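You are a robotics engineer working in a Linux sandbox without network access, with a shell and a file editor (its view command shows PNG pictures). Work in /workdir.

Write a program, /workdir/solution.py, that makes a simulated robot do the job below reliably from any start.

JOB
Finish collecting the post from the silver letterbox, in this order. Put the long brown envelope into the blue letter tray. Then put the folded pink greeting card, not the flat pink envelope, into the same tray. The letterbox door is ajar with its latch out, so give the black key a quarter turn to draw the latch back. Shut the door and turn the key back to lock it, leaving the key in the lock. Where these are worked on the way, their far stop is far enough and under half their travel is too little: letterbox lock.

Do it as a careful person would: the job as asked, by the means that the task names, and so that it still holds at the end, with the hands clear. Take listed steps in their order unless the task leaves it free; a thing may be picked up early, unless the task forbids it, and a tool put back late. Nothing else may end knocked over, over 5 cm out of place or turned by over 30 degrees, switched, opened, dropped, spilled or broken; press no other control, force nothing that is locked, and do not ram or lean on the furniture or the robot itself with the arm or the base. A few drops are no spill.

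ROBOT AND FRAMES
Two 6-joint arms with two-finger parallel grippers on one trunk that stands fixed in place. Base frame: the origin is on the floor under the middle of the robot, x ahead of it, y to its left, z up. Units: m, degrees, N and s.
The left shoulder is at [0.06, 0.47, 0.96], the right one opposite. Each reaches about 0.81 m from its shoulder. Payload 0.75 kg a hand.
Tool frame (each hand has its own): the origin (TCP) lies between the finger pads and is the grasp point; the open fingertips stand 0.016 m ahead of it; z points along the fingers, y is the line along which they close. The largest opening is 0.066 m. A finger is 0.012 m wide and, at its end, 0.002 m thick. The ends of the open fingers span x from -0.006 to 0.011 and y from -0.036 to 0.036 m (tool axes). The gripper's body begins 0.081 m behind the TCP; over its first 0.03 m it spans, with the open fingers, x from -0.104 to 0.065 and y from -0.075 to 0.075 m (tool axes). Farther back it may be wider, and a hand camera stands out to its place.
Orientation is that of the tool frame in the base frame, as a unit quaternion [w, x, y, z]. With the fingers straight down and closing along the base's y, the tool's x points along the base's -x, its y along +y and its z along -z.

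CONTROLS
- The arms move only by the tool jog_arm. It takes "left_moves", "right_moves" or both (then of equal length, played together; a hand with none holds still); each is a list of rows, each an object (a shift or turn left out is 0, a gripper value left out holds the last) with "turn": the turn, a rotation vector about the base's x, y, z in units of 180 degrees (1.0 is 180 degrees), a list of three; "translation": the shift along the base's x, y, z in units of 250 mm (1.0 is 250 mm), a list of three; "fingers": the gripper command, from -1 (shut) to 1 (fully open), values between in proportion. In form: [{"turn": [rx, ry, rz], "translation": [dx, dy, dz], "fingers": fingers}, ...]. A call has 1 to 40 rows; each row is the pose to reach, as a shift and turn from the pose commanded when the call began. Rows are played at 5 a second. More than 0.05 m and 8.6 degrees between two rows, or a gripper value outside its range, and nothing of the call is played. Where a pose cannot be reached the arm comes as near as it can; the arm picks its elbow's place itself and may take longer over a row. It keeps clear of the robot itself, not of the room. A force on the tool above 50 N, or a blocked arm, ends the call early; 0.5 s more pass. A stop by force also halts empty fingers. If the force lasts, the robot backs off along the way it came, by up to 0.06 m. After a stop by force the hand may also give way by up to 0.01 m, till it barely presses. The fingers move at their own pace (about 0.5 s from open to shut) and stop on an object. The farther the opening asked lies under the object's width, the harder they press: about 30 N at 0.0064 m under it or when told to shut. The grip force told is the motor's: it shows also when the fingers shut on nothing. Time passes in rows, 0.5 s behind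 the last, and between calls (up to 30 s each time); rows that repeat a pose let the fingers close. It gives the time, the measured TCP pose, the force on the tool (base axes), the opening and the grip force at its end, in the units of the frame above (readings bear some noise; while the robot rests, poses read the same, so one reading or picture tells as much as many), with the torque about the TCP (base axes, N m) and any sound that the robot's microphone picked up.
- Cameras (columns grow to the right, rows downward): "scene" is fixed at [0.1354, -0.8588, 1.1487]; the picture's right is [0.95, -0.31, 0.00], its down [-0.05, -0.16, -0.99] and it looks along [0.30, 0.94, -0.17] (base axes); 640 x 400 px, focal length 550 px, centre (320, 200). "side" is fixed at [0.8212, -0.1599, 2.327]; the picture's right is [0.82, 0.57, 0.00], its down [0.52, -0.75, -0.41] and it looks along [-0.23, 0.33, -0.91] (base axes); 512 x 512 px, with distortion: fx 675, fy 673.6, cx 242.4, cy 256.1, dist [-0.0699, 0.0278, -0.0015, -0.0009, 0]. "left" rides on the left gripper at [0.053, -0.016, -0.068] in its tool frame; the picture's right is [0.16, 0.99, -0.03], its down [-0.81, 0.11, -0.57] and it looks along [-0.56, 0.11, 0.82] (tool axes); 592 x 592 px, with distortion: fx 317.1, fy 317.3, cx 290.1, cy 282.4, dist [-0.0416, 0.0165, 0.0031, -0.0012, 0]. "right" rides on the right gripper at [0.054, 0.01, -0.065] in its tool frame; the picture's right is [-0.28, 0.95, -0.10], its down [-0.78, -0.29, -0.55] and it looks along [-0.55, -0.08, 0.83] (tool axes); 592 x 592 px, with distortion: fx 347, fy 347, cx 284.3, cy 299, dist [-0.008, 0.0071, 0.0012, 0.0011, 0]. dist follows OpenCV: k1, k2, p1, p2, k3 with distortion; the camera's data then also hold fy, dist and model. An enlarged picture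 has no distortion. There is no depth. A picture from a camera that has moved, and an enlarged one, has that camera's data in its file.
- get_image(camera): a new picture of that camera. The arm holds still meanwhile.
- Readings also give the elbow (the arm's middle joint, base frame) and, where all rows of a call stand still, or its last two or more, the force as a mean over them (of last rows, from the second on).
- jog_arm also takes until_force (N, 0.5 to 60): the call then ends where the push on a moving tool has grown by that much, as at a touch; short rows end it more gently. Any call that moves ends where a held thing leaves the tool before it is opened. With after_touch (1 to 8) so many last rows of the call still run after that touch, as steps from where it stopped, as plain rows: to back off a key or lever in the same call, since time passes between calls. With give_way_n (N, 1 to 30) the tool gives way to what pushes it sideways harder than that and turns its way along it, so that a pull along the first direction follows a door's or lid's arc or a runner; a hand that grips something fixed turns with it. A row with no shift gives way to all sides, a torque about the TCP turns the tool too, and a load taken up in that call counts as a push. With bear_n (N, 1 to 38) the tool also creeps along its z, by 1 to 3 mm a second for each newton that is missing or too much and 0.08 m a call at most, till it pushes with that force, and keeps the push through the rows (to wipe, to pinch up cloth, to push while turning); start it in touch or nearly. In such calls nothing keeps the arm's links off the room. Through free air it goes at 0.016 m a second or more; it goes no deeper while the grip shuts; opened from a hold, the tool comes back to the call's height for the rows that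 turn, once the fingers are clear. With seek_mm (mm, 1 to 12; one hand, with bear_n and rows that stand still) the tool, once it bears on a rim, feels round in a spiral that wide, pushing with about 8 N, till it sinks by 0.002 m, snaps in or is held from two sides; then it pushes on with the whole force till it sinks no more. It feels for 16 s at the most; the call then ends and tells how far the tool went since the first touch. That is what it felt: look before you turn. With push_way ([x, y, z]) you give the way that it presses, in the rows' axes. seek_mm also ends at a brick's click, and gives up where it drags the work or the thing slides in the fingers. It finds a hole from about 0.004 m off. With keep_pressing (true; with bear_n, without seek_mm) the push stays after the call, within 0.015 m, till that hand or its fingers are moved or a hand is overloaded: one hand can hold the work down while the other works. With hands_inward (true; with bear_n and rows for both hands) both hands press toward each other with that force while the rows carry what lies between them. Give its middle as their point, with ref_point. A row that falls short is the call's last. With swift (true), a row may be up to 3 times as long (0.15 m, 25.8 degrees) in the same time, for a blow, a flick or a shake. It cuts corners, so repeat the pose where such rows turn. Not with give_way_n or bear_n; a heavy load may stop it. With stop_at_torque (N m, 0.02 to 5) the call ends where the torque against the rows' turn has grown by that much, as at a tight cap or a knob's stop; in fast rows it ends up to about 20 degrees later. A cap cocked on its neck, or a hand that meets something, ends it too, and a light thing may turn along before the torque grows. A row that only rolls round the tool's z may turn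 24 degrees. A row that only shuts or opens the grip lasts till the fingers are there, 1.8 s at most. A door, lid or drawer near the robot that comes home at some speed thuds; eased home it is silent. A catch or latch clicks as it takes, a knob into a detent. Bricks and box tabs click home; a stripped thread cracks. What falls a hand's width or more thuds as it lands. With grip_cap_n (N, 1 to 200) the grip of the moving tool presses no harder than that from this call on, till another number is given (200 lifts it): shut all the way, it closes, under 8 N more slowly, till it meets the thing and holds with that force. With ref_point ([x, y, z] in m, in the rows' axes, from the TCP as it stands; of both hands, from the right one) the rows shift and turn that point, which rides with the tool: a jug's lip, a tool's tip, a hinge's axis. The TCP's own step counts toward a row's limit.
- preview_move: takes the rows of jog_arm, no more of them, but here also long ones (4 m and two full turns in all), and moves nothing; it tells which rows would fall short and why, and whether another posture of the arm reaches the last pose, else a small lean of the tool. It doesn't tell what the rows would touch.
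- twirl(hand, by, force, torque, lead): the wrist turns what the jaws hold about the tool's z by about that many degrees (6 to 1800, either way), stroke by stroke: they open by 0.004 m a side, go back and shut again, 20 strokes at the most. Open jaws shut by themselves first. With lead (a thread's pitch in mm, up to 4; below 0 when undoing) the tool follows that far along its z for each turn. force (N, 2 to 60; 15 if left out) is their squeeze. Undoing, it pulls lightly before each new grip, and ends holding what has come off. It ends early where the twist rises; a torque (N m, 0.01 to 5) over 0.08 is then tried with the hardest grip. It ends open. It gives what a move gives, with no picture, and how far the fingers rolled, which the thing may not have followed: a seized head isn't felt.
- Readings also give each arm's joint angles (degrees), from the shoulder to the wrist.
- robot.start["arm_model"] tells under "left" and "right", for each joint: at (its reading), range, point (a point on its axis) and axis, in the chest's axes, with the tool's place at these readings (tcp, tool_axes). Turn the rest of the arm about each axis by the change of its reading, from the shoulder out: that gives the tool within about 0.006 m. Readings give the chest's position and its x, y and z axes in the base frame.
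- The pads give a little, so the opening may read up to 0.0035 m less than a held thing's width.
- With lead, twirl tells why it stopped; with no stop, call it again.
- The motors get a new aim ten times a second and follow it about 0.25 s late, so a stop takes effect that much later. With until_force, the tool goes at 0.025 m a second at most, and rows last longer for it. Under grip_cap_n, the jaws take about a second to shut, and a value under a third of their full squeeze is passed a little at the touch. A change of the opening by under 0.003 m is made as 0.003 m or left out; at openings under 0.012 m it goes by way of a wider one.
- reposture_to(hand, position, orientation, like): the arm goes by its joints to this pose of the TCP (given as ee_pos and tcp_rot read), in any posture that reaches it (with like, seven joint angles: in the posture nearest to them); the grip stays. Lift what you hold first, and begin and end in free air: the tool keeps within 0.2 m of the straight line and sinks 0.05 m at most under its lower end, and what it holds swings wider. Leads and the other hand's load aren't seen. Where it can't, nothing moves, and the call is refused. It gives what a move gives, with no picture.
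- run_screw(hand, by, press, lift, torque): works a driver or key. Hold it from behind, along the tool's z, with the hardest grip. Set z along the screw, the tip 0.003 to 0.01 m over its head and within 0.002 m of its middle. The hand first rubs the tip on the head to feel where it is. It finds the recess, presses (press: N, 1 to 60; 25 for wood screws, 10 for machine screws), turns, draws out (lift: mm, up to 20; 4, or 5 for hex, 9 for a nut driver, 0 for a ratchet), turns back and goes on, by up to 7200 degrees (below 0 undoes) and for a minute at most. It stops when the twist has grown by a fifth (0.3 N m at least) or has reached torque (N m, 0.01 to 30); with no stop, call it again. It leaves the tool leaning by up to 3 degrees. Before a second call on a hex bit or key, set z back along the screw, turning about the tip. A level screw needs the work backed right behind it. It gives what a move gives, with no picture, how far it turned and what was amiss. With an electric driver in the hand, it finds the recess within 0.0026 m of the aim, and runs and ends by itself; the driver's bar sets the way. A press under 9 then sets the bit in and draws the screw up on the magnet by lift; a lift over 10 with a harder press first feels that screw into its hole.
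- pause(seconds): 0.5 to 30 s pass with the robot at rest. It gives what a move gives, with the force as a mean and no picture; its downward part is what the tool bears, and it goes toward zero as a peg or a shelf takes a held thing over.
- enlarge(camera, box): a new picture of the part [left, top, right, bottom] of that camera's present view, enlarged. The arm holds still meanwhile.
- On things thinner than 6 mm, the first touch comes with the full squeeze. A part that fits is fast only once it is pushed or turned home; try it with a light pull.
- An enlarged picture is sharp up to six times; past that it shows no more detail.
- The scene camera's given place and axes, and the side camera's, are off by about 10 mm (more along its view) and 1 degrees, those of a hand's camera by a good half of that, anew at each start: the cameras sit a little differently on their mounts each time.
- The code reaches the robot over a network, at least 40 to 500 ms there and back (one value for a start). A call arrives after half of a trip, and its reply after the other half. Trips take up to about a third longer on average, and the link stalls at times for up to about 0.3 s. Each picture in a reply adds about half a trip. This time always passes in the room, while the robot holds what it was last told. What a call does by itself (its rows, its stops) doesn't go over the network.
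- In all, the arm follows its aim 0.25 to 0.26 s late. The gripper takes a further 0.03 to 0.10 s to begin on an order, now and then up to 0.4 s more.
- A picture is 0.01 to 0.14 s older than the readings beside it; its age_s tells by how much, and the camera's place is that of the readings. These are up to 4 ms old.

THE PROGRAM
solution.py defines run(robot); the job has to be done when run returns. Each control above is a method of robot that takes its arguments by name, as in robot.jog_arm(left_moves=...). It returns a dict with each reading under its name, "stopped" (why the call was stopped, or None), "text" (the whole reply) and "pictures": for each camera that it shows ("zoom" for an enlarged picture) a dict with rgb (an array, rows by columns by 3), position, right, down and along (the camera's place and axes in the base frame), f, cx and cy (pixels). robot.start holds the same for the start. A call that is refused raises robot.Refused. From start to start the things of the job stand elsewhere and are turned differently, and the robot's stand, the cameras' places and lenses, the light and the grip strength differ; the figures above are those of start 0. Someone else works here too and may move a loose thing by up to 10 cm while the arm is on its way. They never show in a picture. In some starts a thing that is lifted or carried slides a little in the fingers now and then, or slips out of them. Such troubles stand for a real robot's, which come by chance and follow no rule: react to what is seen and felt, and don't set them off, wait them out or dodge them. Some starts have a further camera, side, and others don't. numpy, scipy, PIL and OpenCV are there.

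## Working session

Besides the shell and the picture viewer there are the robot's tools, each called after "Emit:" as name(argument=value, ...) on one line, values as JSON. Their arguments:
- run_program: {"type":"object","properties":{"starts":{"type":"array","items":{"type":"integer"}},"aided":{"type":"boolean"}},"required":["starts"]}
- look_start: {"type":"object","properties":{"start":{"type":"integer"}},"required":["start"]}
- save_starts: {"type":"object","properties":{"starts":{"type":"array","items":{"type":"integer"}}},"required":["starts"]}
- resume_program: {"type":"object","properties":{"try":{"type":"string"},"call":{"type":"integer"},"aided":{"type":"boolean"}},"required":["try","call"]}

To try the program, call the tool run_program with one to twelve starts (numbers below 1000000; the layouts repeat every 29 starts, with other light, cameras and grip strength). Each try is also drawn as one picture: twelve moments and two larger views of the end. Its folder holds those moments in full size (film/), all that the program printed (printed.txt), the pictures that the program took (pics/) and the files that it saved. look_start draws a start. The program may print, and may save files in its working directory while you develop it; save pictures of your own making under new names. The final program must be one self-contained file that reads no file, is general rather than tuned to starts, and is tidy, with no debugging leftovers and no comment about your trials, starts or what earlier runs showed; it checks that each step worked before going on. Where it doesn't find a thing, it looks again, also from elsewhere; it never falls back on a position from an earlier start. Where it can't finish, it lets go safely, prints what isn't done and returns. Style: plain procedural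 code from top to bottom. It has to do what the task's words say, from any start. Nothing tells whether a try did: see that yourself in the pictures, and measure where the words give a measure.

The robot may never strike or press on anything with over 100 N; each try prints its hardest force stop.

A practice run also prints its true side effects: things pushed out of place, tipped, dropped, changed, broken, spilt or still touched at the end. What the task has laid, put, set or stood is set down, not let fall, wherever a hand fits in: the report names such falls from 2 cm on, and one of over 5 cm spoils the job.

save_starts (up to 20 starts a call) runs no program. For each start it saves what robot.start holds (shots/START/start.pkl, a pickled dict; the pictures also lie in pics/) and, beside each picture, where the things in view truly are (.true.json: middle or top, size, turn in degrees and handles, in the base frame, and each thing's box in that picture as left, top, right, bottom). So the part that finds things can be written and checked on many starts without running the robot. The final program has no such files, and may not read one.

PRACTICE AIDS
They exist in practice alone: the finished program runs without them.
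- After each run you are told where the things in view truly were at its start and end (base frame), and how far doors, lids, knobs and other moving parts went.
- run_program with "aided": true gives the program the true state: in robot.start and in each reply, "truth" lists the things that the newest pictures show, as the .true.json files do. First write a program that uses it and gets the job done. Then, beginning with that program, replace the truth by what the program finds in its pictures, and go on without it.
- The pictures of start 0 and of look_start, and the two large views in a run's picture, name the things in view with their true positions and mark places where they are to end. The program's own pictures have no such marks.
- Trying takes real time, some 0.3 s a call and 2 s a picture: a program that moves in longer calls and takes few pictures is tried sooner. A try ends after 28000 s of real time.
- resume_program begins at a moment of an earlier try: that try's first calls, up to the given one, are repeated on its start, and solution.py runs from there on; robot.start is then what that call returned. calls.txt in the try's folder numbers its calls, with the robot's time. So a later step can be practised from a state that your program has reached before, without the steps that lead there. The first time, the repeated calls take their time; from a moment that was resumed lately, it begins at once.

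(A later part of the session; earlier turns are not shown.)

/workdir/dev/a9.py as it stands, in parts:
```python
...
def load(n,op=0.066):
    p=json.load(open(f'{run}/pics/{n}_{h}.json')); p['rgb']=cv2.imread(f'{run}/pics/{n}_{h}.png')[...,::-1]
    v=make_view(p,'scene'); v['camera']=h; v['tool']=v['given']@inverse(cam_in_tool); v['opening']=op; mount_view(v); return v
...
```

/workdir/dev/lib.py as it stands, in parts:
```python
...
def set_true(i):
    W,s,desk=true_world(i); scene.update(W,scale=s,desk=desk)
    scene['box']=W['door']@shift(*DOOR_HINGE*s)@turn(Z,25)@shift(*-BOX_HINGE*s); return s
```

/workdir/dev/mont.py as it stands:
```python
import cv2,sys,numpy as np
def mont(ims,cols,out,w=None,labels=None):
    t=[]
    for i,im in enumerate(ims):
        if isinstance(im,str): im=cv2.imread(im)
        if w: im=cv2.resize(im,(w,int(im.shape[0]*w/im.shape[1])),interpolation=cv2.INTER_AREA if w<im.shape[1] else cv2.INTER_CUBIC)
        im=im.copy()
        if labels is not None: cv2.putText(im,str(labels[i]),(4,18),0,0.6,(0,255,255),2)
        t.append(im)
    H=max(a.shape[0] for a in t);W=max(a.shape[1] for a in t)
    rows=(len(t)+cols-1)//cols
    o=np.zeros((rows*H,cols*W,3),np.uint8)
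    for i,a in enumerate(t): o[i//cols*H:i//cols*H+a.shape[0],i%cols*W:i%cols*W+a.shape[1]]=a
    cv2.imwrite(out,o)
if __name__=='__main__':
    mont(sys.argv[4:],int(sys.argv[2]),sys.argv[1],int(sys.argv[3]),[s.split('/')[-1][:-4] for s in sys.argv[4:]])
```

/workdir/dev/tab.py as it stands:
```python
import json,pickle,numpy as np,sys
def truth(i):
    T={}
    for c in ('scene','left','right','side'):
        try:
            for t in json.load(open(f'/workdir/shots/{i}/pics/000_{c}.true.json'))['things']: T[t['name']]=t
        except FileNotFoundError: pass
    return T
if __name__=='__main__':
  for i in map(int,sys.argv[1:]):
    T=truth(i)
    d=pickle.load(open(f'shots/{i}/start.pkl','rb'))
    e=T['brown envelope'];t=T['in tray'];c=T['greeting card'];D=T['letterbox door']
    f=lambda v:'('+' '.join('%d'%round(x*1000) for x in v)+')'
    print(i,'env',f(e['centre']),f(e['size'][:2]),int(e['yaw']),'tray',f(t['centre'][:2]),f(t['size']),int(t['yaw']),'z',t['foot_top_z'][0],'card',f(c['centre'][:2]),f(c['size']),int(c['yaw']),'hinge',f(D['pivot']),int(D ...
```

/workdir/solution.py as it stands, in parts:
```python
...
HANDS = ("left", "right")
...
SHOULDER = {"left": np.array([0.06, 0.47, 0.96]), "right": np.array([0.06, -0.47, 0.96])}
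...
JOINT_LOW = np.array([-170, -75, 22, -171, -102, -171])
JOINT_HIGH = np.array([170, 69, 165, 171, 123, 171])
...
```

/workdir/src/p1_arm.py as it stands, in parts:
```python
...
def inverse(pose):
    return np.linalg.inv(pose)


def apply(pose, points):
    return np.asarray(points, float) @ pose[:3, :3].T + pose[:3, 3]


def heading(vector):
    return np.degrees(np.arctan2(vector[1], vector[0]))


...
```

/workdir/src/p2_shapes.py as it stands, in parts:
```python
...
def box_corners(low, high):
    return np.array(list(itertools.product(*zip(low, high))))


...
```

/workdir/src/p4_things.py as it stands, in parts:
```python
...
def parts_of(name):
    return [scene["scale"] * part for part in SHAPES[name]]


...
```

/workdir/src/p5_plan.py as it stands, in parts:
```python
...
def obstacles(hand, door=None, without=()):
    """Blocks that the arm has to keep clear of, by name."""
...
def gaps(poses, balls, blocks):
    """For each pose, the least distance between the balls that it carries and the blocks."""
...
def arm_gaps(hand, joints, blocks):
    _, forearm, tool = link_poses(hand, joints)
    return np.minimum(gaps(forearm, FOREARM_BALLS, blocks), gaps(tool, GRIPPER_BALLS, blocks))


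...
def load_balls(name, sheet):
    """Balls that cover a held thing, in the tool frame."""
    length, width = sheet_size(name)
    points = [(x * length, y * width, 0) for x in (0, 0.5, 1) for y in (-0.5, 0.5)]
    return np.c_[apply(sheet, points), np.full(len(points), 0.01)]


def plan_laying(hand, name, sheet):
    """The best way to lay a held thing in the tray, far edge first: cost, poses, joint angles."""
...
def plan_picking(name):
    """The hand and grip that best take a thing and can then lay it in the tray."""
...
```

```bash
cd /workdir && cat src/p5_plan.py dev/lib.py dev/a17.py dev/x.py dev/e12.py
```

```text
# ---------------------------------------------------------------- planning

# Balls (x, y, z, radius) that cover the wrist and the gripper's body, in the tool frame.
GRIPPER_BALLS = np.array(
    [(0, 0, -0.2, 0.036), (0, 0, -0.16, 0.034), (0, 0, -0.118, 0.038), (-0.083, 0, -0.103, 0.032),
     (0.05, 0, -0.074, 0.022), (-0.004, 0.036, -0.06, 0.024), (-0.004, -0.036, -0.06, 0.024)]
    + [(x, y, -0.09, 0.016) for x in (-0.021, 0.021) for y in (-0.063, 0.063)])
FOREARM_BALLS = np.array([(0, 0, z, 0.032) for z in np.linspace(0, 0.25, 6)])
JOINT_COMFORT = np.array([15, 12, 28, 25, 18, 20])
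IMPOSSIBLE = 100.0


def block(pose, low, high):
    return pose @ shift(*np.add(low, high) / 2), np.subtract(high, low) / 2


def obstacles(hand, door=None, without=()):
    """Blocks that the arm has to keep clear of, by name."""
    size = scene["scale"]
    blocks = {
        "robot": [block(np.eye(4), (-0.24, -0.6, 0.775), (0.18, 0.6, 0.833)),
                  block(np.eye(4), (-0.26, -0.07, 0.8), (-0.12, 0.07, 1.6)),
                  block(shift(*SHOULDER[hand]), (-0.06, -0.06, -0.13), (0.06, 0.06, 0.03)),
                  block(shift(*SHOULDER[OTHER[hand]]), (-0.15, -0.1, -0.13), (0.3, 0.1, 0.55))],
        "desk": [block(shift(z=scene["desk"]), (-2, -2, -1), (2, 2, 0))],
        "box": [block(scene["box"], -size * BOX_HALF, size * BOX_HALF),
                block(scene["door"] if door is None else door, *size * DOOR_EXTENT)],
        "wall": [block(scene["box"], (0.25, -2, -1), (1, 2, 2))]}
    for name in ("tray", "card", "envelope"):
        parts = parts_of(name) if name == "tray" else [np.vstack(parts_of(name))]
        if name in scene:
            blocks[name] = [block(scene[name], part.min(axis=0), part.max(axis=0)) for part in parts]
    return [each for name, group in blocks.items() if name not in without for each in group]


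def gaps(poses, balls, blocks):
    """For each pose, the least distance between the balls that it carries and the blocks."""
    points = balls[:, :3] @ np.swapaxes(poses[..., :3, :3], -1, -2) + poses[..., None, :3, 3]
    least = np.full(poses.shape[:-2], 1.0)
    for pose, half in blocks:
        beyond = np.abs(apply(inverse(pose), points)) - half
        distance = np.linalg.norm(np.maximum(beyond, 0), axis=-1) + np.minimum(beyond.max(axis=-1), 0)
        least = np.minimum(least, (distance - balls[:, 3]).min(axis=-1))
    return least


def arm_gaps(hand, joints, blocks):
    _, forearm, tool = link_poses(hand, joints)
    return np.minimum(gaps(forearm, FOREARM_BALLS, blocks), gaps(tool, GRIPPER_BALLS, blocks))


def strain(margin, comfortable):
    """A cost that is nil for a comfortable margin and rises steeply once none is left."""
    lack = np.maximum(0, 1 - margin / comfortable)
    return lack**2 + IMPOSSIBLE * lack * (lack > 1)


def best_sequence(hand, poses, blocks, extra=0.0):
    """Among sequences of tool poses, the one with most room in the joints and around the arm.

    Returns its cost, its index and its joint angles.
    """
    joints = np.array([joints_for(hand, poses, bend) for bend in (1, -1)])
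    margins = np.minimum(joints - JOINT_LOW, JOINT_HIGH - joints).min(axis=2)
    jumps = np.abs(np.diff(joints, axis=2)).max(axis=(2, 3), initial=0)
    costs = extra + strain(margins, JOINT_COMFORT).sum(axis=2) + strain(110 - jumps, 60)
    costs += strain(np.abs(joints[..., 4]).min(axis=2) - 8, 22)
    able = joints[costs < IMPOSSIBLE]
    back_of_desk = [block(scene["box"], (0.03, -1, -1), (1, 1, 0.07))]
    costs[costs < IMPOSSIBLE] += (3 * strain(arm_gaps(hand, able, blocks).min(axis=1), 0.05)
                                  + np.clip(0.5 - arm_gaps(hand, able, back_of_desk).min(axis=1) / 0.12, 0, 1))
    bend, index = np.unravel_index(costs.argmin(), costs.shape)
    return costs[bend, index], index, joints[bend, index]


def travel(robot, hand, goal, load=None, without=(), opening=None):
    """Go to a posture by the shortest way that stays high and clear; load is balls in the hand."""
    start, routes, detours = arms[hand]["joints"], [], []
    for part, shoulder, elbow in itertools.product((0, 0.3), (0, -12, -25, -40, -60), (0, -20, -45, 20)):
        vias = np.array([[1 - part, part], [part, 1 - part]]) @ [start, goal] + [0, shoulder, elbow, 0, 0, 0]
        routes.append([start, *np.clip(vias, JOINT_LOW, JOINT_HIGH), goal])
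        detours.append(np.hypot(shoulder, elbow) * (1 - part) / 150)
    routes = np.array(routes)
    joints = np.concatenate([np.linspace(routes[:, i], routes[:, i + 1], 15, axis=1) for i in range(3)], axis=1)
    tools, costs = tool_pose(hand, joints), np.array(detours)
    balls = np.array([(0, 0, 0, 0.035), *([] if load is None else load)])
    low_air = [block(shift(z=scene["desk"]), (-2, -2, -1), (2, 2, 0.2))]
    for blocks, weight in ((obstacles(hand, without=without), 10), (low_air, 0.3)):
        gap = np.minimum(arm_gaps(hand, joints, blocks), gaps(tools, balls, blocks))
        lack = np.maximum(0, 1 - gap / 0.08) ** 2
        costs += weight * (lack.max(axis=1) + lack.mean(axis=1))
    return follow(robot, hand, routes[costs.argmin(), 1:], 0.035 if load is None else 0.02, opening)


def pinch(yaw, pitch, roll):
    """Tool pose that has the pads at the origin."""
    return pointing(yaw, pitch, roll) @ shift(*-PADS)


def sheet_size(name):
    sizes = {"envelope": (ENVELOPE_LENGTH, ENVELOPE_WIDTH), "card": (CARD_HEIGHT, CARD_WIDTH)}
    return scene["scale"] * np.array(sizes[name])


# A grip names the tool poses for looking, getting ready, pinching and lifting, and under "sheet"
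# the frame of the held edge in the tool frame: x runs along the sheet, z is up once it lies.

def envelope_grips():
    """Ways to take the envelope by the end that juts out from the letterbox."""
    length, _ = sheet_size("envelope")
    ends = [scene["envelope"] @ turn(Z, yaw) @ shift(-length / 2) for yaw in (-90, 90)]
    edge = max(ends, key=lambda end: np.linalg.norm(end[:2, 3] - scene["box"][:2, 3]))
    grips = []
    for yaw, roll in itertools.product(range(-60, 76, 15), (-90, 90)):
        hold = shift(0.013, -0.03 * np.sin(np.radians(yaw))) @ turn(Z, yaw)
        poses = [edge @ hold @ pinch(0, 32, roll) @ shift(z=-0.1),
                 edge @ hold @ pinch(0, 4, roll) @ shift(z=-0.045),
                 edge @ hold @ pinch(0, 4, roll),
                 edge @ shift(-0.02, 0, 0.09) @ hold @ pinch(0, 0, roll)]
        grips.append({"poses": poses, "sheet": inverse(hold @ pinch(0, 0, roll)), "cost": (yaw / 90) ** 2})
    return grips


def card_grips():
    """Ways to take the card by the free upper corner of one leaf."""
    length, width = sheet_size("card")
    fold = scene["card"] @ shift(-width * np.cos(np.radians(CARD_SPREAD)) / 2, 0, length)
    grips = []
    for side, lean, tilt, roll in itertools.product((-1, 1), (-25, 0, 25, 50), (0, -15, 15), (-90, 90)):
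        upper, lower = (fold @ turn(Z, leaf * CARD_SPREAD) @ shift(width / 2) @ turn(Z, 90 * side) @ turn(Y, 90)
                        for leaf in (side, -side))
        hold = upper @ shift(0.016, side * (0.021 - width / 2)) @ turn(Z, side * lean)
        grasp = hold @ pinch(0, tilt, roll)
        poses = [shift(z=0.03) @ grasp @ shift(z=-0.11), grasp @ shift(z=-0.05), grasp, shift(z=0.12) @ grasp]
        grips.append({"poses": poses, "sheet": inverse(hold @ pinch(0, 0, roll)) @ lower,
                      "cost": (lean / 90) ** 2 + 0.4 * (lean < 0) + abs(tilt) / 15})
    return grips


def load_balls(name, sheet):
    """Balls that cover a held thing, in the tool frame."""
    length, width = sheet_size(name)
    points = [(x * length, y * width, 0) for x in (0, 0.5, 1) for y in (-0.5, 0.5)]
    return np.c_[apply(sheet, points), np.full(len(points), 0.01)]


def plan_laying(hand, name, sheet):
    """The best way to lay a held thing in the tray, far edge first: cost, poses, joint angles."""
    length, width = sheet_size(name)
    x, y, yaw, ending = np.transpose(list(itertools.product(
        np.linspace(-0.06, 0.06, 5), (-0.03, 0, 0.03), range(0, 360, 15), (0, 0.5, 1))))
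    places = shift(x, y, 0.004) @ turn(Z, yaw)
    reach = np.abs(places[:, :2, 3]) + np.abs(places[:, :2, :2]) @ [length / 2, width / 2]
    room = (scene["scale"] * np.array([TRAY_LENGTH, TRAY_WIDTH]) / 2 - reach).min(axis=1) - 0.01
    places, ending, room = places[room > 0], ending[room > 0], room[room > 0]
    far = scene["tray"] @ places @ shift(length / 2)
    touching = far @ turn(Y, 40) @ shift(-length)
    lying = far @ shift(-0.9 * length, 0, 0.035 + 0.03 * ending) @ turn(Y, 58 - 24 * ending)
    poses = np.stack([shift(z=0.12) @ touching, touching, lying], axis=1) @ inverse(sheet)
    around = obstacles(hand, without=("envelope", "card", "tray", "desk"))
    extra = 2 * strain(room, 0.04) + 0.5 * ending**2
    extra += strain(gaps(poses, load_balls(name, sheet), around).min(axis=1), 0.04)
    cost, index, joints = best_sequence(hand, poses, obstacles(hand, without=("envelope", name)), extra)
    return cost, poses[index], joints


def plan_picking(name):
    """The hand and grip that best take a thing and can then lay it in the tray."""
    grips = envelope_grips() if name == "envelope" else card_grips()
    options = []
    for hand in HANDS:
        blocks = obstacles(hand, without=(name,))
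        for grip in grips:
            cost, _, joints = best_sequence(hand, np.array([grip["poses"]]), blocks, grip["cost"])
            options.append(dict(grip, hand=hand, cost=cost, joints=joints))
    best = {"total": np.inf}
    for option in sorted(options, key=lambda option: option["cost"]):
        if option["cost"] > min(best["total"] - 0.3, IMPOSSIBLE):
            break
        option["total"] = option["cost"] + plan_laying(option["hand"], name, option["sheet"])[0]
        best = min(best, option, key=lambda option: option["total"])
    return best


def swung(door, degrees):
    """The door's pose after it has been swung towards shut."""
    hinge = scene["scale"] * DOOR_HINGE
    return door @ shift(*hinge) @ turn(Z, degrees) @ shift(*-hinge)


def key_pose(door, twist, lean, back=0.0):
    """Tool pose on the key's bow. The hand leans (left, up) as far as the flat bow lets it."""
    along, across = turn(X, -twist)[1:3, 1:3] @ lean
    bow = door @ shift(*scene["scale"] * KEY_BOW) @ turn(X, twist)
    return bow @ pinch(-along, np.clip(across, -6, 6), -90) @ shift(z=-back)
import glob,pickle,sys,time
sys.path.insert(0,'/workdir/dev')
from mont import mont
from tab import truth
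for _f in sorted(glob.glob('/workdir/src/p*.py')): exec(compile(open(_f).read(),_f,'exec'))
np.set_printoptions(precision=1,suppress=True,linewidth=200)
def start(i): return pickle.load(open(f'/workdir/shots/{i}/start.pkl','rb'))
def true_door(T):
    s=T['in tray']['size'][1]/0.3305; D=T['letterbox door']
    yaw=heading(np.array(D['pivot'])-D['handles'][0])-heading(DOOR_HINGE-KEY_BOW)
    return shift(*D['handles'][0])@turn(Z,yaw)@shift(*(-KEY_BOW*s))
def six(a,b):
    d=inverse(a)@b; return np.r_[d[:3,3]*1000,Rotation.from_matrix(d[:3,:3]).as_rotvec(degrees=True)]
def true_world(i):
    T=truth(i%29); s=T['in tray']['size'][1]/0.3305; W={}
    door=true_door(T); byaw=heading(door[:3,0])+25
    e=T['brown envelope']; W['envelope']=shift(*e['centre'])@turn(Z,byaw+wrap(e['yaw']+90-byaw,180))
    desk=T['in tray']['centre'][2]-T['in tray']['size'][2]/2
    t=T['in tray']; W['tray']=shift(*t['centre'][:2],desk)@turn(Z,t['yaw']-90)
    c=T['greeting card']; W['card']=shift(*c['centre'][:2],desk)@turn(Z,c['yaw'])@shift(-0.0036*s,-0.0139*s)@turn(Z,15.5)
    W['door']=door
    return W,s,desk
def survey_views(i,run='014'):
    S=pickle.load(open(f'/workdir/runs/{run}_start{i}/survey.pkl','rb')); V=[]
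    for h in HANDS: mounts[h]=np.eye(4)
    take_readings(S['start'])
    for h in HANDS: V.append(make_view(S['start']['pictures'][h],h))
    for c,p,a in S['views']:
        for h in HANDS: arms[h].update(a[h])
        V.append(make_view(p,c))
    return V
def draw(im,v,pose,parts,col):
    for c in cv2.findContours(silhouette(v,pose,parts).astype(np.uint8),cv2.RETR_LIST,1)[0]: cv2.polylines(im,[c],True,col)
def bgr(v): return np.ascontiguousarray(v['rgb'][...,::-1])
def set_true(i):
    W,s,desk=true_world(i); scene.update(W,scale=s,desk=desk)
    scene['box']=W['door']@shift(*DOOR_HINGE*s)@turn(Z,25)@shift(*-BOX_HINGE*s); return s
from lib import *
for i in range(29):
    s=set_true(i); out=[]; t0=time.time()
    for n in ('envelope','card'):
        p=plan_picking(n); out.append('%5.1f %5.1f %s |'%(p.get('cost',999),p['total'],p.get('hand','-')[0])); scene.pop(n)
    C=list(itertools.product((-25,-16,-8,0,8,16,25),(0,6,12,20)))
    for a in (25,14,9,None):
        seq=[(a,0,.04),(a,0,0),(a,30,0),(a,60,0),(a,90,0),(a,120,0),(a,100,.04)] if a else [(10,100,.04),(10,100,0),(0,100,0),(0,60,0),(0,30,0),(0,0,0),(0,-30,0),(0,0,.04)]
        P=np.array([[key_pose(swung(scene['door'],25-a_),t,c,b) for a_,t,b in seq] for c in C]); ex=np.array([(g/30)**2+(p/40)**2 for g,p in C])
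        R=[(best_sequence(h,P,obstacles(h,swung(scene['door'],25-(a or 0))),ex),h) for h in HANDS]
        (c,k,q),h=min(R,key=lambda r:r[0][0]); out.append('%6.1f %s%+d %-9s'%(c,h[0],np.sign(q[0,4]),C[k]))
    print('%2d'%i,*out,'%.0fs'%(time.time()-t0))
import pickle
LOG=[]
np.set_printoptions(precision=1,suppress=True,linewidth=200)
def show(tag,h,r=None,name=None):
    a=arms[h]; d,s=difference(tool_pose(h,a['goal']),a['pose'])
    t=things(r).get(name,{}) if r and 'truth' in r else {}
    print(tag,'p',a['pose'][:3,3]*1000,'err',d*1000,'F',a['force'],'w',a['opening'],(r['stopped'] or '') if r else '',[l for l in r['text'].split('\n') if 'ound' in l or 'heard' in l] or '' if r else '',{k:t[k] for k in ('centre','yaw','tilt','foot_top_z','now') if k in t} or '')
def things(r): return {t['name']:t for t in r['truth']}
def pic(robot,c):
    r=robot.get_image(camera=c); r['arms']={h:dict(a) for h,a in arms.items()}; LOG.append(r); return r
def zoom_at(robot,c,P,size):
    k=robot.start['pictures'][c]; d=np.array(P)-k['position']; z=d@k['along']
    u=k['cx']+k['f']*(d@k['right'])/z; v=k['cy']+k['f']*(d@k['down'])/z; a=min(190,k['f']*size/z/2)
    H,W=k['rgb'].shape[:2]; u=np.clip(u,a,W-a);v=np.clip(v,a,H-a)
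    return robot.enlarge(camera=c,box=[int(b) for b in (u-a,v-a,u+a,v+a)])
def save(): pickle.dump(LOG,open('log.pkl','wb'))
def run(robot):
    take_readings(robot.start); S={'start':robot.start,'views':[]}
    def look(h,yaw,pitch):
        yaw=yaw*(-1 if h=='left' else 1)
        return joints_for(h,shift(*SHOULDER[h])@turn(Z,yaw)@shift(0.25,0,0.32-(pitch-62)*0.002)@pointing(0,pitch,0),1)
    for h in HANDS:
        reset_aim(robot,h); follow(robot,h,[look(h,10,62)])
    def snap(c):
        S['views'].append((c,robot.get_image(camera=c)['pictures'][c],{h:dict(a) for h,a in arms.items()}))
    for c in robot.start['pictures']:
        if c not in HANDS: snap(c)
    for h in HANDS:
        snap(h)
        for a in ((50,62),(25,82)):
            follow(robot,h,[look(h,*a)]); snap(h)
        follow(robot,h,[look(h,10,62)])
    pickle.dump(S,open('survey.pkl','wb'))
```

```bash
cd /workdir && cat dev/a18.py dev/a14.py dev/a13.py dev/e10.py dev/e6.py dev/tab.py; python3 -c "
import json
print(json.dumps(json.load(open('shots/0/pics/000_scene.true.json')))[:3000])" ; ls shots/0/pics
```

```text
from lib import *
np.set_printoptions(precision=0)
print([j['range'] for j in start(0)['arm_model']['right']['joints']] if 'joints' in start(0)['arm_model']['right'] else start(0)['arm_model']['right'].keys())
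def swung(a): return scene['box']@shift(*BOX_HINGE*s)@turn(Z,-a)@shift(*-DOOR_HINGE*s)
def at(a,t,g,r,p,back=0): return swung(a)@shift(*KEY_BOW*s)@turn(Y,p)@turn(X,t)@pointing(-g,0,r)@shift(-0.0025,0,-0.013-back)
for i in (5,7,12):
    s=set_true(i)
    for h,sg in (('left',1),('right',-1)):
        print(i,h[0],*[joints_for(h,at(0,0,sg*g,-90,p),-1)[1:] for g,p in ((0,4),(20,4),(30,4),(20,10))])
s=set_true(2)
for a in (14,9):
  for g,p in ((0,4),(0,10),(0,20),(-20,4),(-20,10)):
    q=joints_for('left',at(a,0,g,-90,p),-1); print(a,g,p,q,arm_gaps('left',q,obstacles('left',swung(a),('card',)))*1000)
from lib import *
def test(i,V,tag):
    W,s,desk=true_world(i); scene['scale']=1.03; t=time.time()
    G={n:consensus([f for v in V for f in sightings(v,n,(0.71+0.29*(n=='envelope'),0.06))]) for n in SHAPES}
    if not all(G.values()): print(i,tag,'missing',[len(g) for g in G.values()]); return
    sd=adjust(G)
    print(i,tag,[len(g) for g in G.values()],'s%%: %.1f sd %.1f desk %.0f'%((scene['scale']/s-1)*100,sd*100,(scene['desk']-desk)*1000),*[np.r_[(scene[n]-W[n])[:2,3]*1000,wrap(heading(scene[n][:,0])-heading(W[n][:,0]))].round().astype(int) for n in SHAPES],'%.0fs'%(time.time()-t))
if sys.argv[1]=='s':
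  for i in (0,1,2,3,6,8,12,15,16,19,22,28):
    V=survey_views(i)
    for h in HANDS: calibrate_mount([v for v in V if v['camera']==h])
    test(i,V,'all'); test(i,[v for v in V if v['camera']!='side'],'noside')
from lib import *
ims=[];lab=[]
for i in map(int,sys.argv[1:]):
    V=survey_views(i); W,s,desk=true_world(i); scene['scale']=1.03; t=time.time()
    for h in HANDS: calibrate_mount([v for v in V if v['camera']==h])
    t1=time.time()
    for v in V:
        im=bgr(v)
        for n in SHAPES:
            for f in sightings(v,n,(0.71+0.29*(n=='envelope'),0.06)):
                e=f['edge'].round().astype(int).clip(0,np.array(im.shape[1::-1])-1); im[e[:,1],e[:,0]]=(255,255,0)
                draw(im,v,f['pose'],parts_of(n),(0,255,0) if f['score']>0.5 else (0,0,255))
                cv2.putText(im,'%.2f'%f['score'],tuple(e.mean(0).astype(int).tolist()),0,0.7,(255,255,255),2)
        ims.append(im); lab.append(f"{i}{v['camera']}")
    print(i,t1-t,time.time()-t1)
mont(ims,5,'tmp/m.png',390,lab)
def run(robot):
    take_readings(robot.start); T=things(robot.start)
    s=scene['scale']=T['in tray']['size'][1]/0.3305; D=T['letterbox door']
    yaw=heading(np.array(D['pivot'])-D['handles'][0])-heading(DOOR_HINGE-KEY_BOW)
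    door=shift(*D['handles'][0])@turn(Z,yaw)@shift(*(-KEY_BOW*s))
    def at(door,back=0,twist=0,swing=0):
        return door@shift(*DOOR_HINGE*s)@turn(Z,swing)@shift(*-DOOR_HINGE*s)@turn(X,twist)@shift(*KEY_BOW*s)@pointing(0,0,-90)@shift(-0.0025,0,-0.013-back)
    P=np.array([at(door,0.05),at(door),at(door,0,30),at(door,0,60)])
    m,h,b=max((joint_margin(joints_for(h,P,b)).min(),h,b) for h in HANDS for b in (-1,))
    V=[make_view(robot.start['pictures'][h],h)]
    follow(robot,h,[joints_for(h,shift(z=0.15)@at(door,0.06),b)])
    glide(robot,h,at(door,0.06))
    V.append(take_view(robot,h)); calibrate_mount(V)
    door,m,q=find_door(V[-1],door)
    settle(robot,h,at(door,0.035)); door,m,q=find_door(take_view(robot,h),door)
    r=set_opening(robot,h,0.035)
    settle(robot,h,at(door),0.001); pic(robot,h)
    r=set_opening(robot,h,0); pic(robot,h); print('gf',r[h+'_grip_force'])
    def st(a,sw):
        r=glide(robot,h,shift(z=0.0005)@at(door,0,a,sw),learn=False)
        T=things(r); L=T.get('letterbox lock',{}); e=difference(tool_pose(h,arms[h]['goal']),arms[h]['pose'])[0]@door[:3,:3]*1000
        print(a,sw,'w',round(r[h+'_grip_width']*1000,1),'L',L.get('now'),'D',T['letterbox door']['now'],'t',T.get('letterbox',{}).get('tilt'),'Tq',round(float(np.dot(r[h+'_wrist_torque'],door[:3,0])),2),e,L.get('pivot'))
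        return r['stopped'] or r[h+'_grip_width']>0.014
    st(0,0); st(0,7); st(0,14)
    for a in (15,30,40,45,50,55,60,65,70,80,90):
        if st(a,14): break
        if a in (40,60,80): pic(robot,h)
    pic(robot,h); save()
def run(robot):
    take_readings(robot.start); T=things(robot.start); h='left'
    e=T['brown envelope']; E=shift(*e['centre'])@turn(Z,e['yaw']+90)
    t=T['in tray']; TR=shift(*t['centre'][:2],t['foot_top_z'][0]+0.004)@turn(Z,t['yaw']+90)
    G=E@shift(-0.02,e['size'][0]/2-0.003,0.002)@pointing(-70,5,90)
    follow(robot,h,[joints_for(h,shift(z=0.03)@G@shift(z=-0.07),1)]); show('pre',h)
    glide(robot,h,G@shift(z=-0.05),opening=0.04); show('pre',h)
    settle(robot,h,G@shift(z=-0.03)); show('set',h)
    r=glide(robot,h,G); show('in',h,r,'brown envelope')
    r=set_opening(robot,h,0); show('grip',h,r,'brown envelope')
    r=glide(robot,h,shift(z=0.12)@G); show('lift',h,r,'brown envelope')
    zoom_at(robot,'scene',arms[h]['pose'][:3,3],0.45); pic(robot,h)
    rel=inverse(E@shift(0,e['size'][0]/2,0)@turn(Z,-90))@G
    def at(x,z,pitch): return TR@shift(x,0,z)@turn(Y,pitch)@rel
    follow(robot,h,[joints_for(h,at(-0.05,0.42,30),1)]); 
    for x,z,p in ((-0.03,0.2,35),(-0.06,0.12,35),(-0.085,0.07,50),(-0.1,0.04,65)):
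        r=glide(robot,h,at(x,z,p)); show(f'lay {z}',h,r,'brown envelope'); print(arms[h]['joints']); zoom_at(robot,'scene',TR[:3,3]+[0,0,0.1],0.4)
    pic(robot,h)
    r=set_opening(robot,h,0.03); show('open',h,r,'brown envelope'); zoom_at(robot,'scene',TR[:3,3]+[0,0,0.1],0.4)
    r=glide(robot,h,[at(-0.115,0.055,65),at(-0.13,0.2,65)]); show('away',h,r,'brown envelope'); zoom_at(robot,'scene',TR[:3,3]+[0,0,0.1],0.4)
    follow(robot,'right',[np.array([-20,-30,100,0,100,0.])])
    c=T['greeting card']; C=shift(*c['centre'][:2],c['foot_top_z'][1])@turn(Z,c['yaw'])
    G=C@shift(0,0,-0.012)@pointing(180-15,90,0)
    follow(robot,h,[joints_for(h,at(-0.13,0.35,65),1),joints_for(h,shift(z=0.2)@G,1),joints_for(h,shift(z=0.07)@G,1)],opening=0.066); pic(robot,h); print(arms[h]['joints'])
    r=glide(robot,h,G); show('in',h,r,'greeting card'); pic(robot,h)
    r=set_opening(robot,h,0); show('grip',h,r,'greeting card'); pic(robot,h)
    r=glide(robot,h,shift(z=0.15)@G); show('lift',h,r,'greeting card'); zoom_at(robot,'scene',arms[h]['pose'][:3,3],0.4)
    hh=c['size'][2]-0.012
    def at(x,z,p): return TR@shift(x,0,z)@pointing(0,p,90)@shift(z=-hh)
    follow(robot,h,[joints_for(h,at(0.1,0.15,60),1)])
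    r=glide(robot,h,[at(0.1,0.01,60),at(0.1,0.004,45)]); show('lay',h,r,'greeting card'); zoom_at(robot,'scene',TR[:3,3]+[0,0,0.1],0.4)
    r=set_opening(robot,h,0.066); show('open',h,r,'greeting card'); zoom_at(robot,'scene',TR[:3,3]+[0,0,0.1],0.4)
    r=glide(robot,h,[at(0.1,0.004,45)@shift(z=-0.06),at(0.05,0.2,60)]); show('away',h,r,'greeting card'); zoom_at(robot,'scene',TR[:3,3]+[0,0,0.1],0.4)
import json,pickle,numpy as np,sys
def truth(i):
    T={}
    for c in ('scene','left','right','side'):
        try:
            for t in json.load(open(f'/workdir/shots/{i}/pics/000_{c}.true.json'))['things']: T[t['name']]=t
        except FileNotFoundError: pass
    return T
if __name__=='__main__':
  for i in map(int,sys.argv[1:]):
    T=truth(i)
    d=pickle.load(open(f'shots/{i}/start.pkl','rb'))
    e=T['brown envelope'];t=T['in tray'];c=T['greeting card'];D=T['letterbox door']
    f=lambda v:'('+' '.join('%d'%round(x*1000) for x in v)+')'
    print(i,'env',f(e['centre']),f(e['size'][:2]),int(e['yaw']),'tray',f(t['centre'][:2]),f(t['size']),int(t['yaw']),'z',t['foot_top_z'][0],'card',f(c['centre'][:2]),f(c['size']),int(c['yaw']),'hinge',f(D['pivot']),int(D['now']),'key',f(D['handles'][0]), 'side' in d['pictures'])
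{"time_s": 0.0, "things": [{"name": "brown envelope", "centre": [0.563, 0.387, 0.968], "size": [0.221, 0.115, 0.001], "yaw": -44.0, "tilt": 0, "foot_top_z": [0.967, 0.968], "box": [289, 174, 391, 187]}, {"name": "in tray", "centre": [0.408, 0.649, 0.718], "size": [0.245, 0.331, 0.062], "yaw": 127.0, "tilt": 0, "foot_top_z": [0.687, 0.749], "box": [181, 230, 301, 290]}, {"name": "greeting card", "centre": [0.487, 0.051, 0.758], "size": [0.101, 0.054, 0.142], "yaw": 110.0, "tilt": 1, "foot_top_z": [0.687, 0.829], "handles": [[0.494, 0.052, 0.821]], "box": [324, 274, 380, 365]}, {"name": "letterbox lock", "centre": [0.546, 0.252, 0.824], "moves": "turns", "axis": [0.93, 0.35, 0.0], "pivot": [0.531, 0.255, 0.824], "now": 0.0, "shut_open": [0.0, 90.0], "box": [342, 251, 362, 259]}, {"name": "letterbox door", "centre": [0.517, 0.31, 0.819], "handles": [[0.521, 0.251, 0.824]], "moves": "turns", "axis": [0.0, 0.0, -1.0], "pivot": [0.488, 0.387, 0.704], "now": 25.0, "shut_open": [0.0, 112.0], "box": [305, 188, 358, 298]}, {"name": "black key", "centre": [0.529, 0.254, 0.824], "size": [0.039, 0.022, 0.005], "yaw": 21.0, "tilt": 2, "foot_top_z": [0.82, 0.827], "box": [334, 252, 345, 257]}]}
000_left.json
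000_left.png
000_left.true.json
000_right.json
000_right.png
000_right.true.json
000_scene.json
000_scene.png
000_scene.true.json
000_side.json
000_side.png
000_side.true.json
```

View /workdir/start0/pics/000_scene.png

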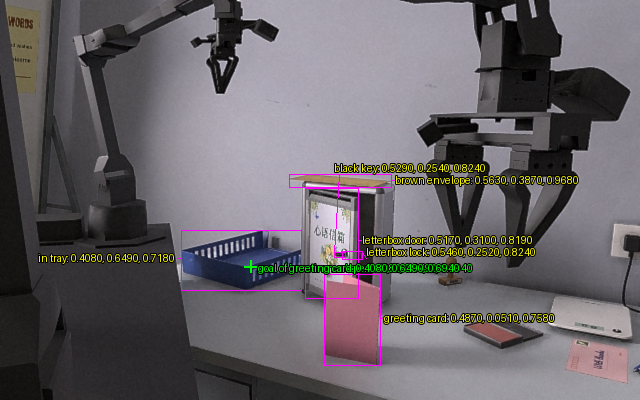

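View /workdir/start0/pics/000_side.png

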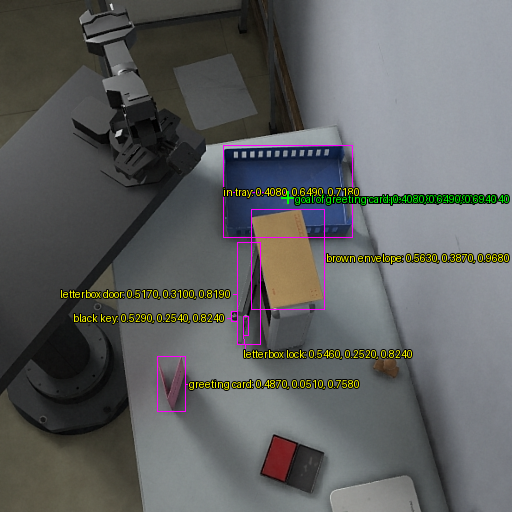

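```bash
cd /workdir && cat > dev/a19.py <<'E'
from lib import *
ims=[];lab=[]
for i in range(29):
    s=set_true(i); im=np.full((230,400,3),255,np.uint8)
    def px(p): p=np.atleast_2d(p); return np.c_[200-p[:,1]*200,215-p[:,0]*200].round().astype(np.int32)
    def poly(P,c): cv2.polylines(im,[cv2.convexHull(px(P))],True,c)
    poly(box_corners((-.24,-.6,0),(.18,.6,0)),(150,150,150))
    for h in HANDS: cv2.circle(im,tuple(px(SHOULDER[h])[0].tolist()),4,(0,0,0),-1)
    for n,c in (('tray',(255,0,0)),('envelope',(0,120,200)),('card',(200,0,255))): poly(apply(scene[n],np.vstack(parts_of(n))),c)
    cv2.circle(im,tuple(px(apply(scene['tray'],[.165*s,0,0]))[0].tolist()),3,(255,0,0),-1)
    poly(apply(scene['box'],box_corners(-BOX_HALF*s,BOX_HALF*s)),(0,0,0)); poly(apply(scene['door'],box_corners(*DOOR_EXTENT*s)),(0,150,0))
    ims.append(im); lab.append('%d s%.2f'%(i,s))
mont(ims,5,'tmp/m.png',400,lab)
E
python3 dev/a19.py
```

```text
(no output)
```

View /workdir/tmp/m.png

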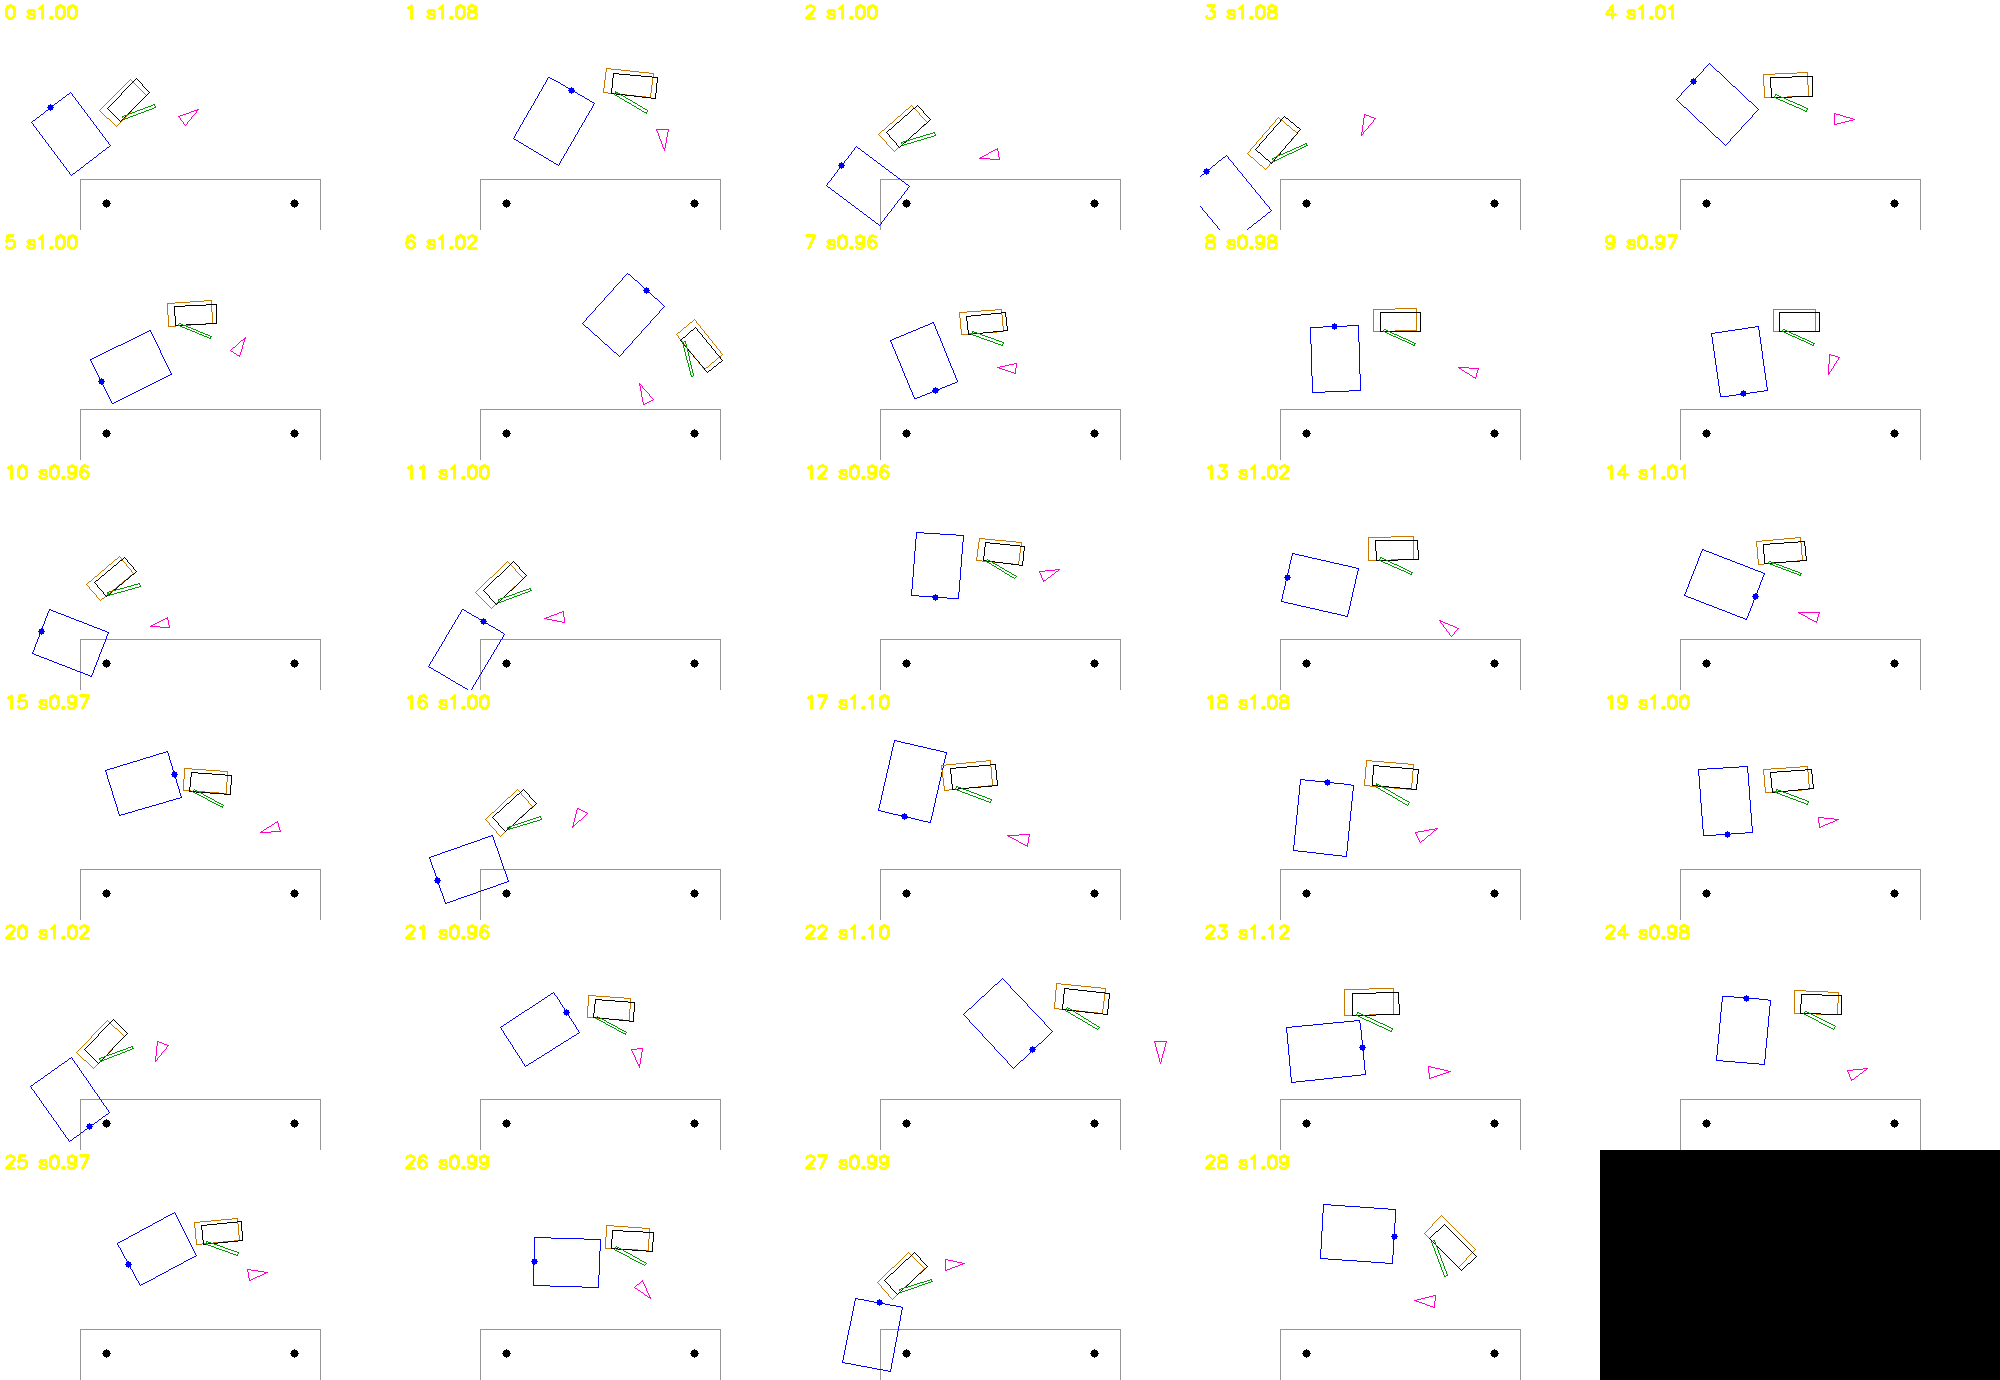

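```bash
cd /workdir
cat > dev/a20.py <<'E'
from lib import *
np.set_printoptions(precision=0)
for i in map(int,sys.argv[2:]):
    s=set_true(i); n=sys.argv[1]
    if n=='card': scene.pop('envelope')
    p=plan_picking(n)
    if 'hand' not in p: print(i,'none'); continue
    h=p['hand']; c,P,Q=plan_laying(h,n,p['sheet'])
    names=['robot','desk','box','wall','tray','card']
    g={k:round(1000*arm_gaps(h,Q,obstacles(h,without=[m for m in names+['envelope'] if m!=k])).min()) for k in names}
    L=inverse(scene['tray'])@P[2]@p['sheet']
    print(i,h[0],'%.1f %.1f'%(p['cost'],c),np.minimum(Q-JOINT_LOW,JOINT_HIGH-Q).min(0),Q[:,4],{k:v for k,v in g.items() if v<50},L[:3,3]*1000,round(heading(L[:,0])), 'load',round(1000*gaps(P,load_balls(n,p['sheet']),obstacles(h, without=("envelope", "card", "tray", "desk"))).min()))
E
python3 dev/a20.py envelope 0 1 2 3 4 6 10 11 15 18 20 21 22 23 24
```

```text
0 l 0.5 4.3 [167.  38.  25.  55.  49. 106.] [-53. -46. -29.] {'desk': 47, 'tray': 6} [-76. -44.  39.] 30 load 28
1 l 1.7 3.1 [117.  32.  48.  62.  37. 158.] [-65. -60. -55.] {'desk': 29, 'tray': 4} [-65.  30.  39.] 0 load 176
2 l 0.4 4.2 [ 65.  32.  39. 126.  34.  87.] [89. 72. 60.] {'desk': 48, 'tray': 10} [60. 88. 54.] -90 load 39
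3 l 0.5 3.3 [ 58.  51.  28.  76.  75. 105.] [48. 39. 23.] {'desk': 46, 'tray': 3} [-65.  30.  39.] 0 load 85
4 l 0.2 2.1 [157.   7.  31. 118.  23. 104.] [100.  91.  71.] {'desk': 41, 'tray': 31} [ 59. -30.  39.] 180 load 114
6 r 1.5 4.6 [130.   8.  57. 116.  65.  67.] [-14. -25. -37.] {'desk': 13, 'tray': 2} [-60.  30.  69.] 0 load 259
10 l 0.4 3.7 [ 58.  31.  26. 110.  46.  77.] [77. 61. 50.] {'desk': 48, 'tray': 12} [60. 85. 54.] -90 load 43
11 l 0.5 2.5 [146.  36.  30. 128.  34.  40.] [89. 69. 55.] {'robot': 22, 'desk': 48, 'box': 22, 'tray': 34} [88. 30. 54.] 180 load 8
15 l 0.4 3.7 [134.  20.  65.  54.  45. 140.] [-57. -50. -46.] {'desk': 48, 'tray': 11} [-60. -86.  54.] 90 load 167
18 l 0.1 3.2 [127.  45.  29.  55.  39. 149.] [-63. -54. -44.] {'desk': 41, 'tray': 3} [-65.  -0.  39.] 0 load 156
20 l 0.5 4.9 [ 85.  29.  54. 140.  22.  44.] [101.  85.  72.] {'desk': 48, 'tray': 10} [-60. -89.  54.] 90 load 25
21 l 0.5 3.7 [125.  23.  58.  46.  29. 131.] [-73. -64. -57.] {'desk': 48, 'tray': 12} [-60. -85.  54.] 90 load 210
22 r 0.8 3.4 [148.  11.  22.  62.  15. 136.] [-87. -82. -78.] {'desk': 13, 'box': 28, 'tray': 2} [ 97. -30.  69.] 180 load 204
23 l 0.9 2.1 [129.  35.  62. 129.  13. 137.] [110.  94.  73.] {'desk': 43, 'tray': 27} [ 55. -49.  39.] 150 load 129
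24 l 0.3 3.7 [125.  21.  60.  54.  40. 150.] [-62. -56. -50.] {'desk': 41, 'tray': 1} [-56.   0.  39.] 0 load 209
```

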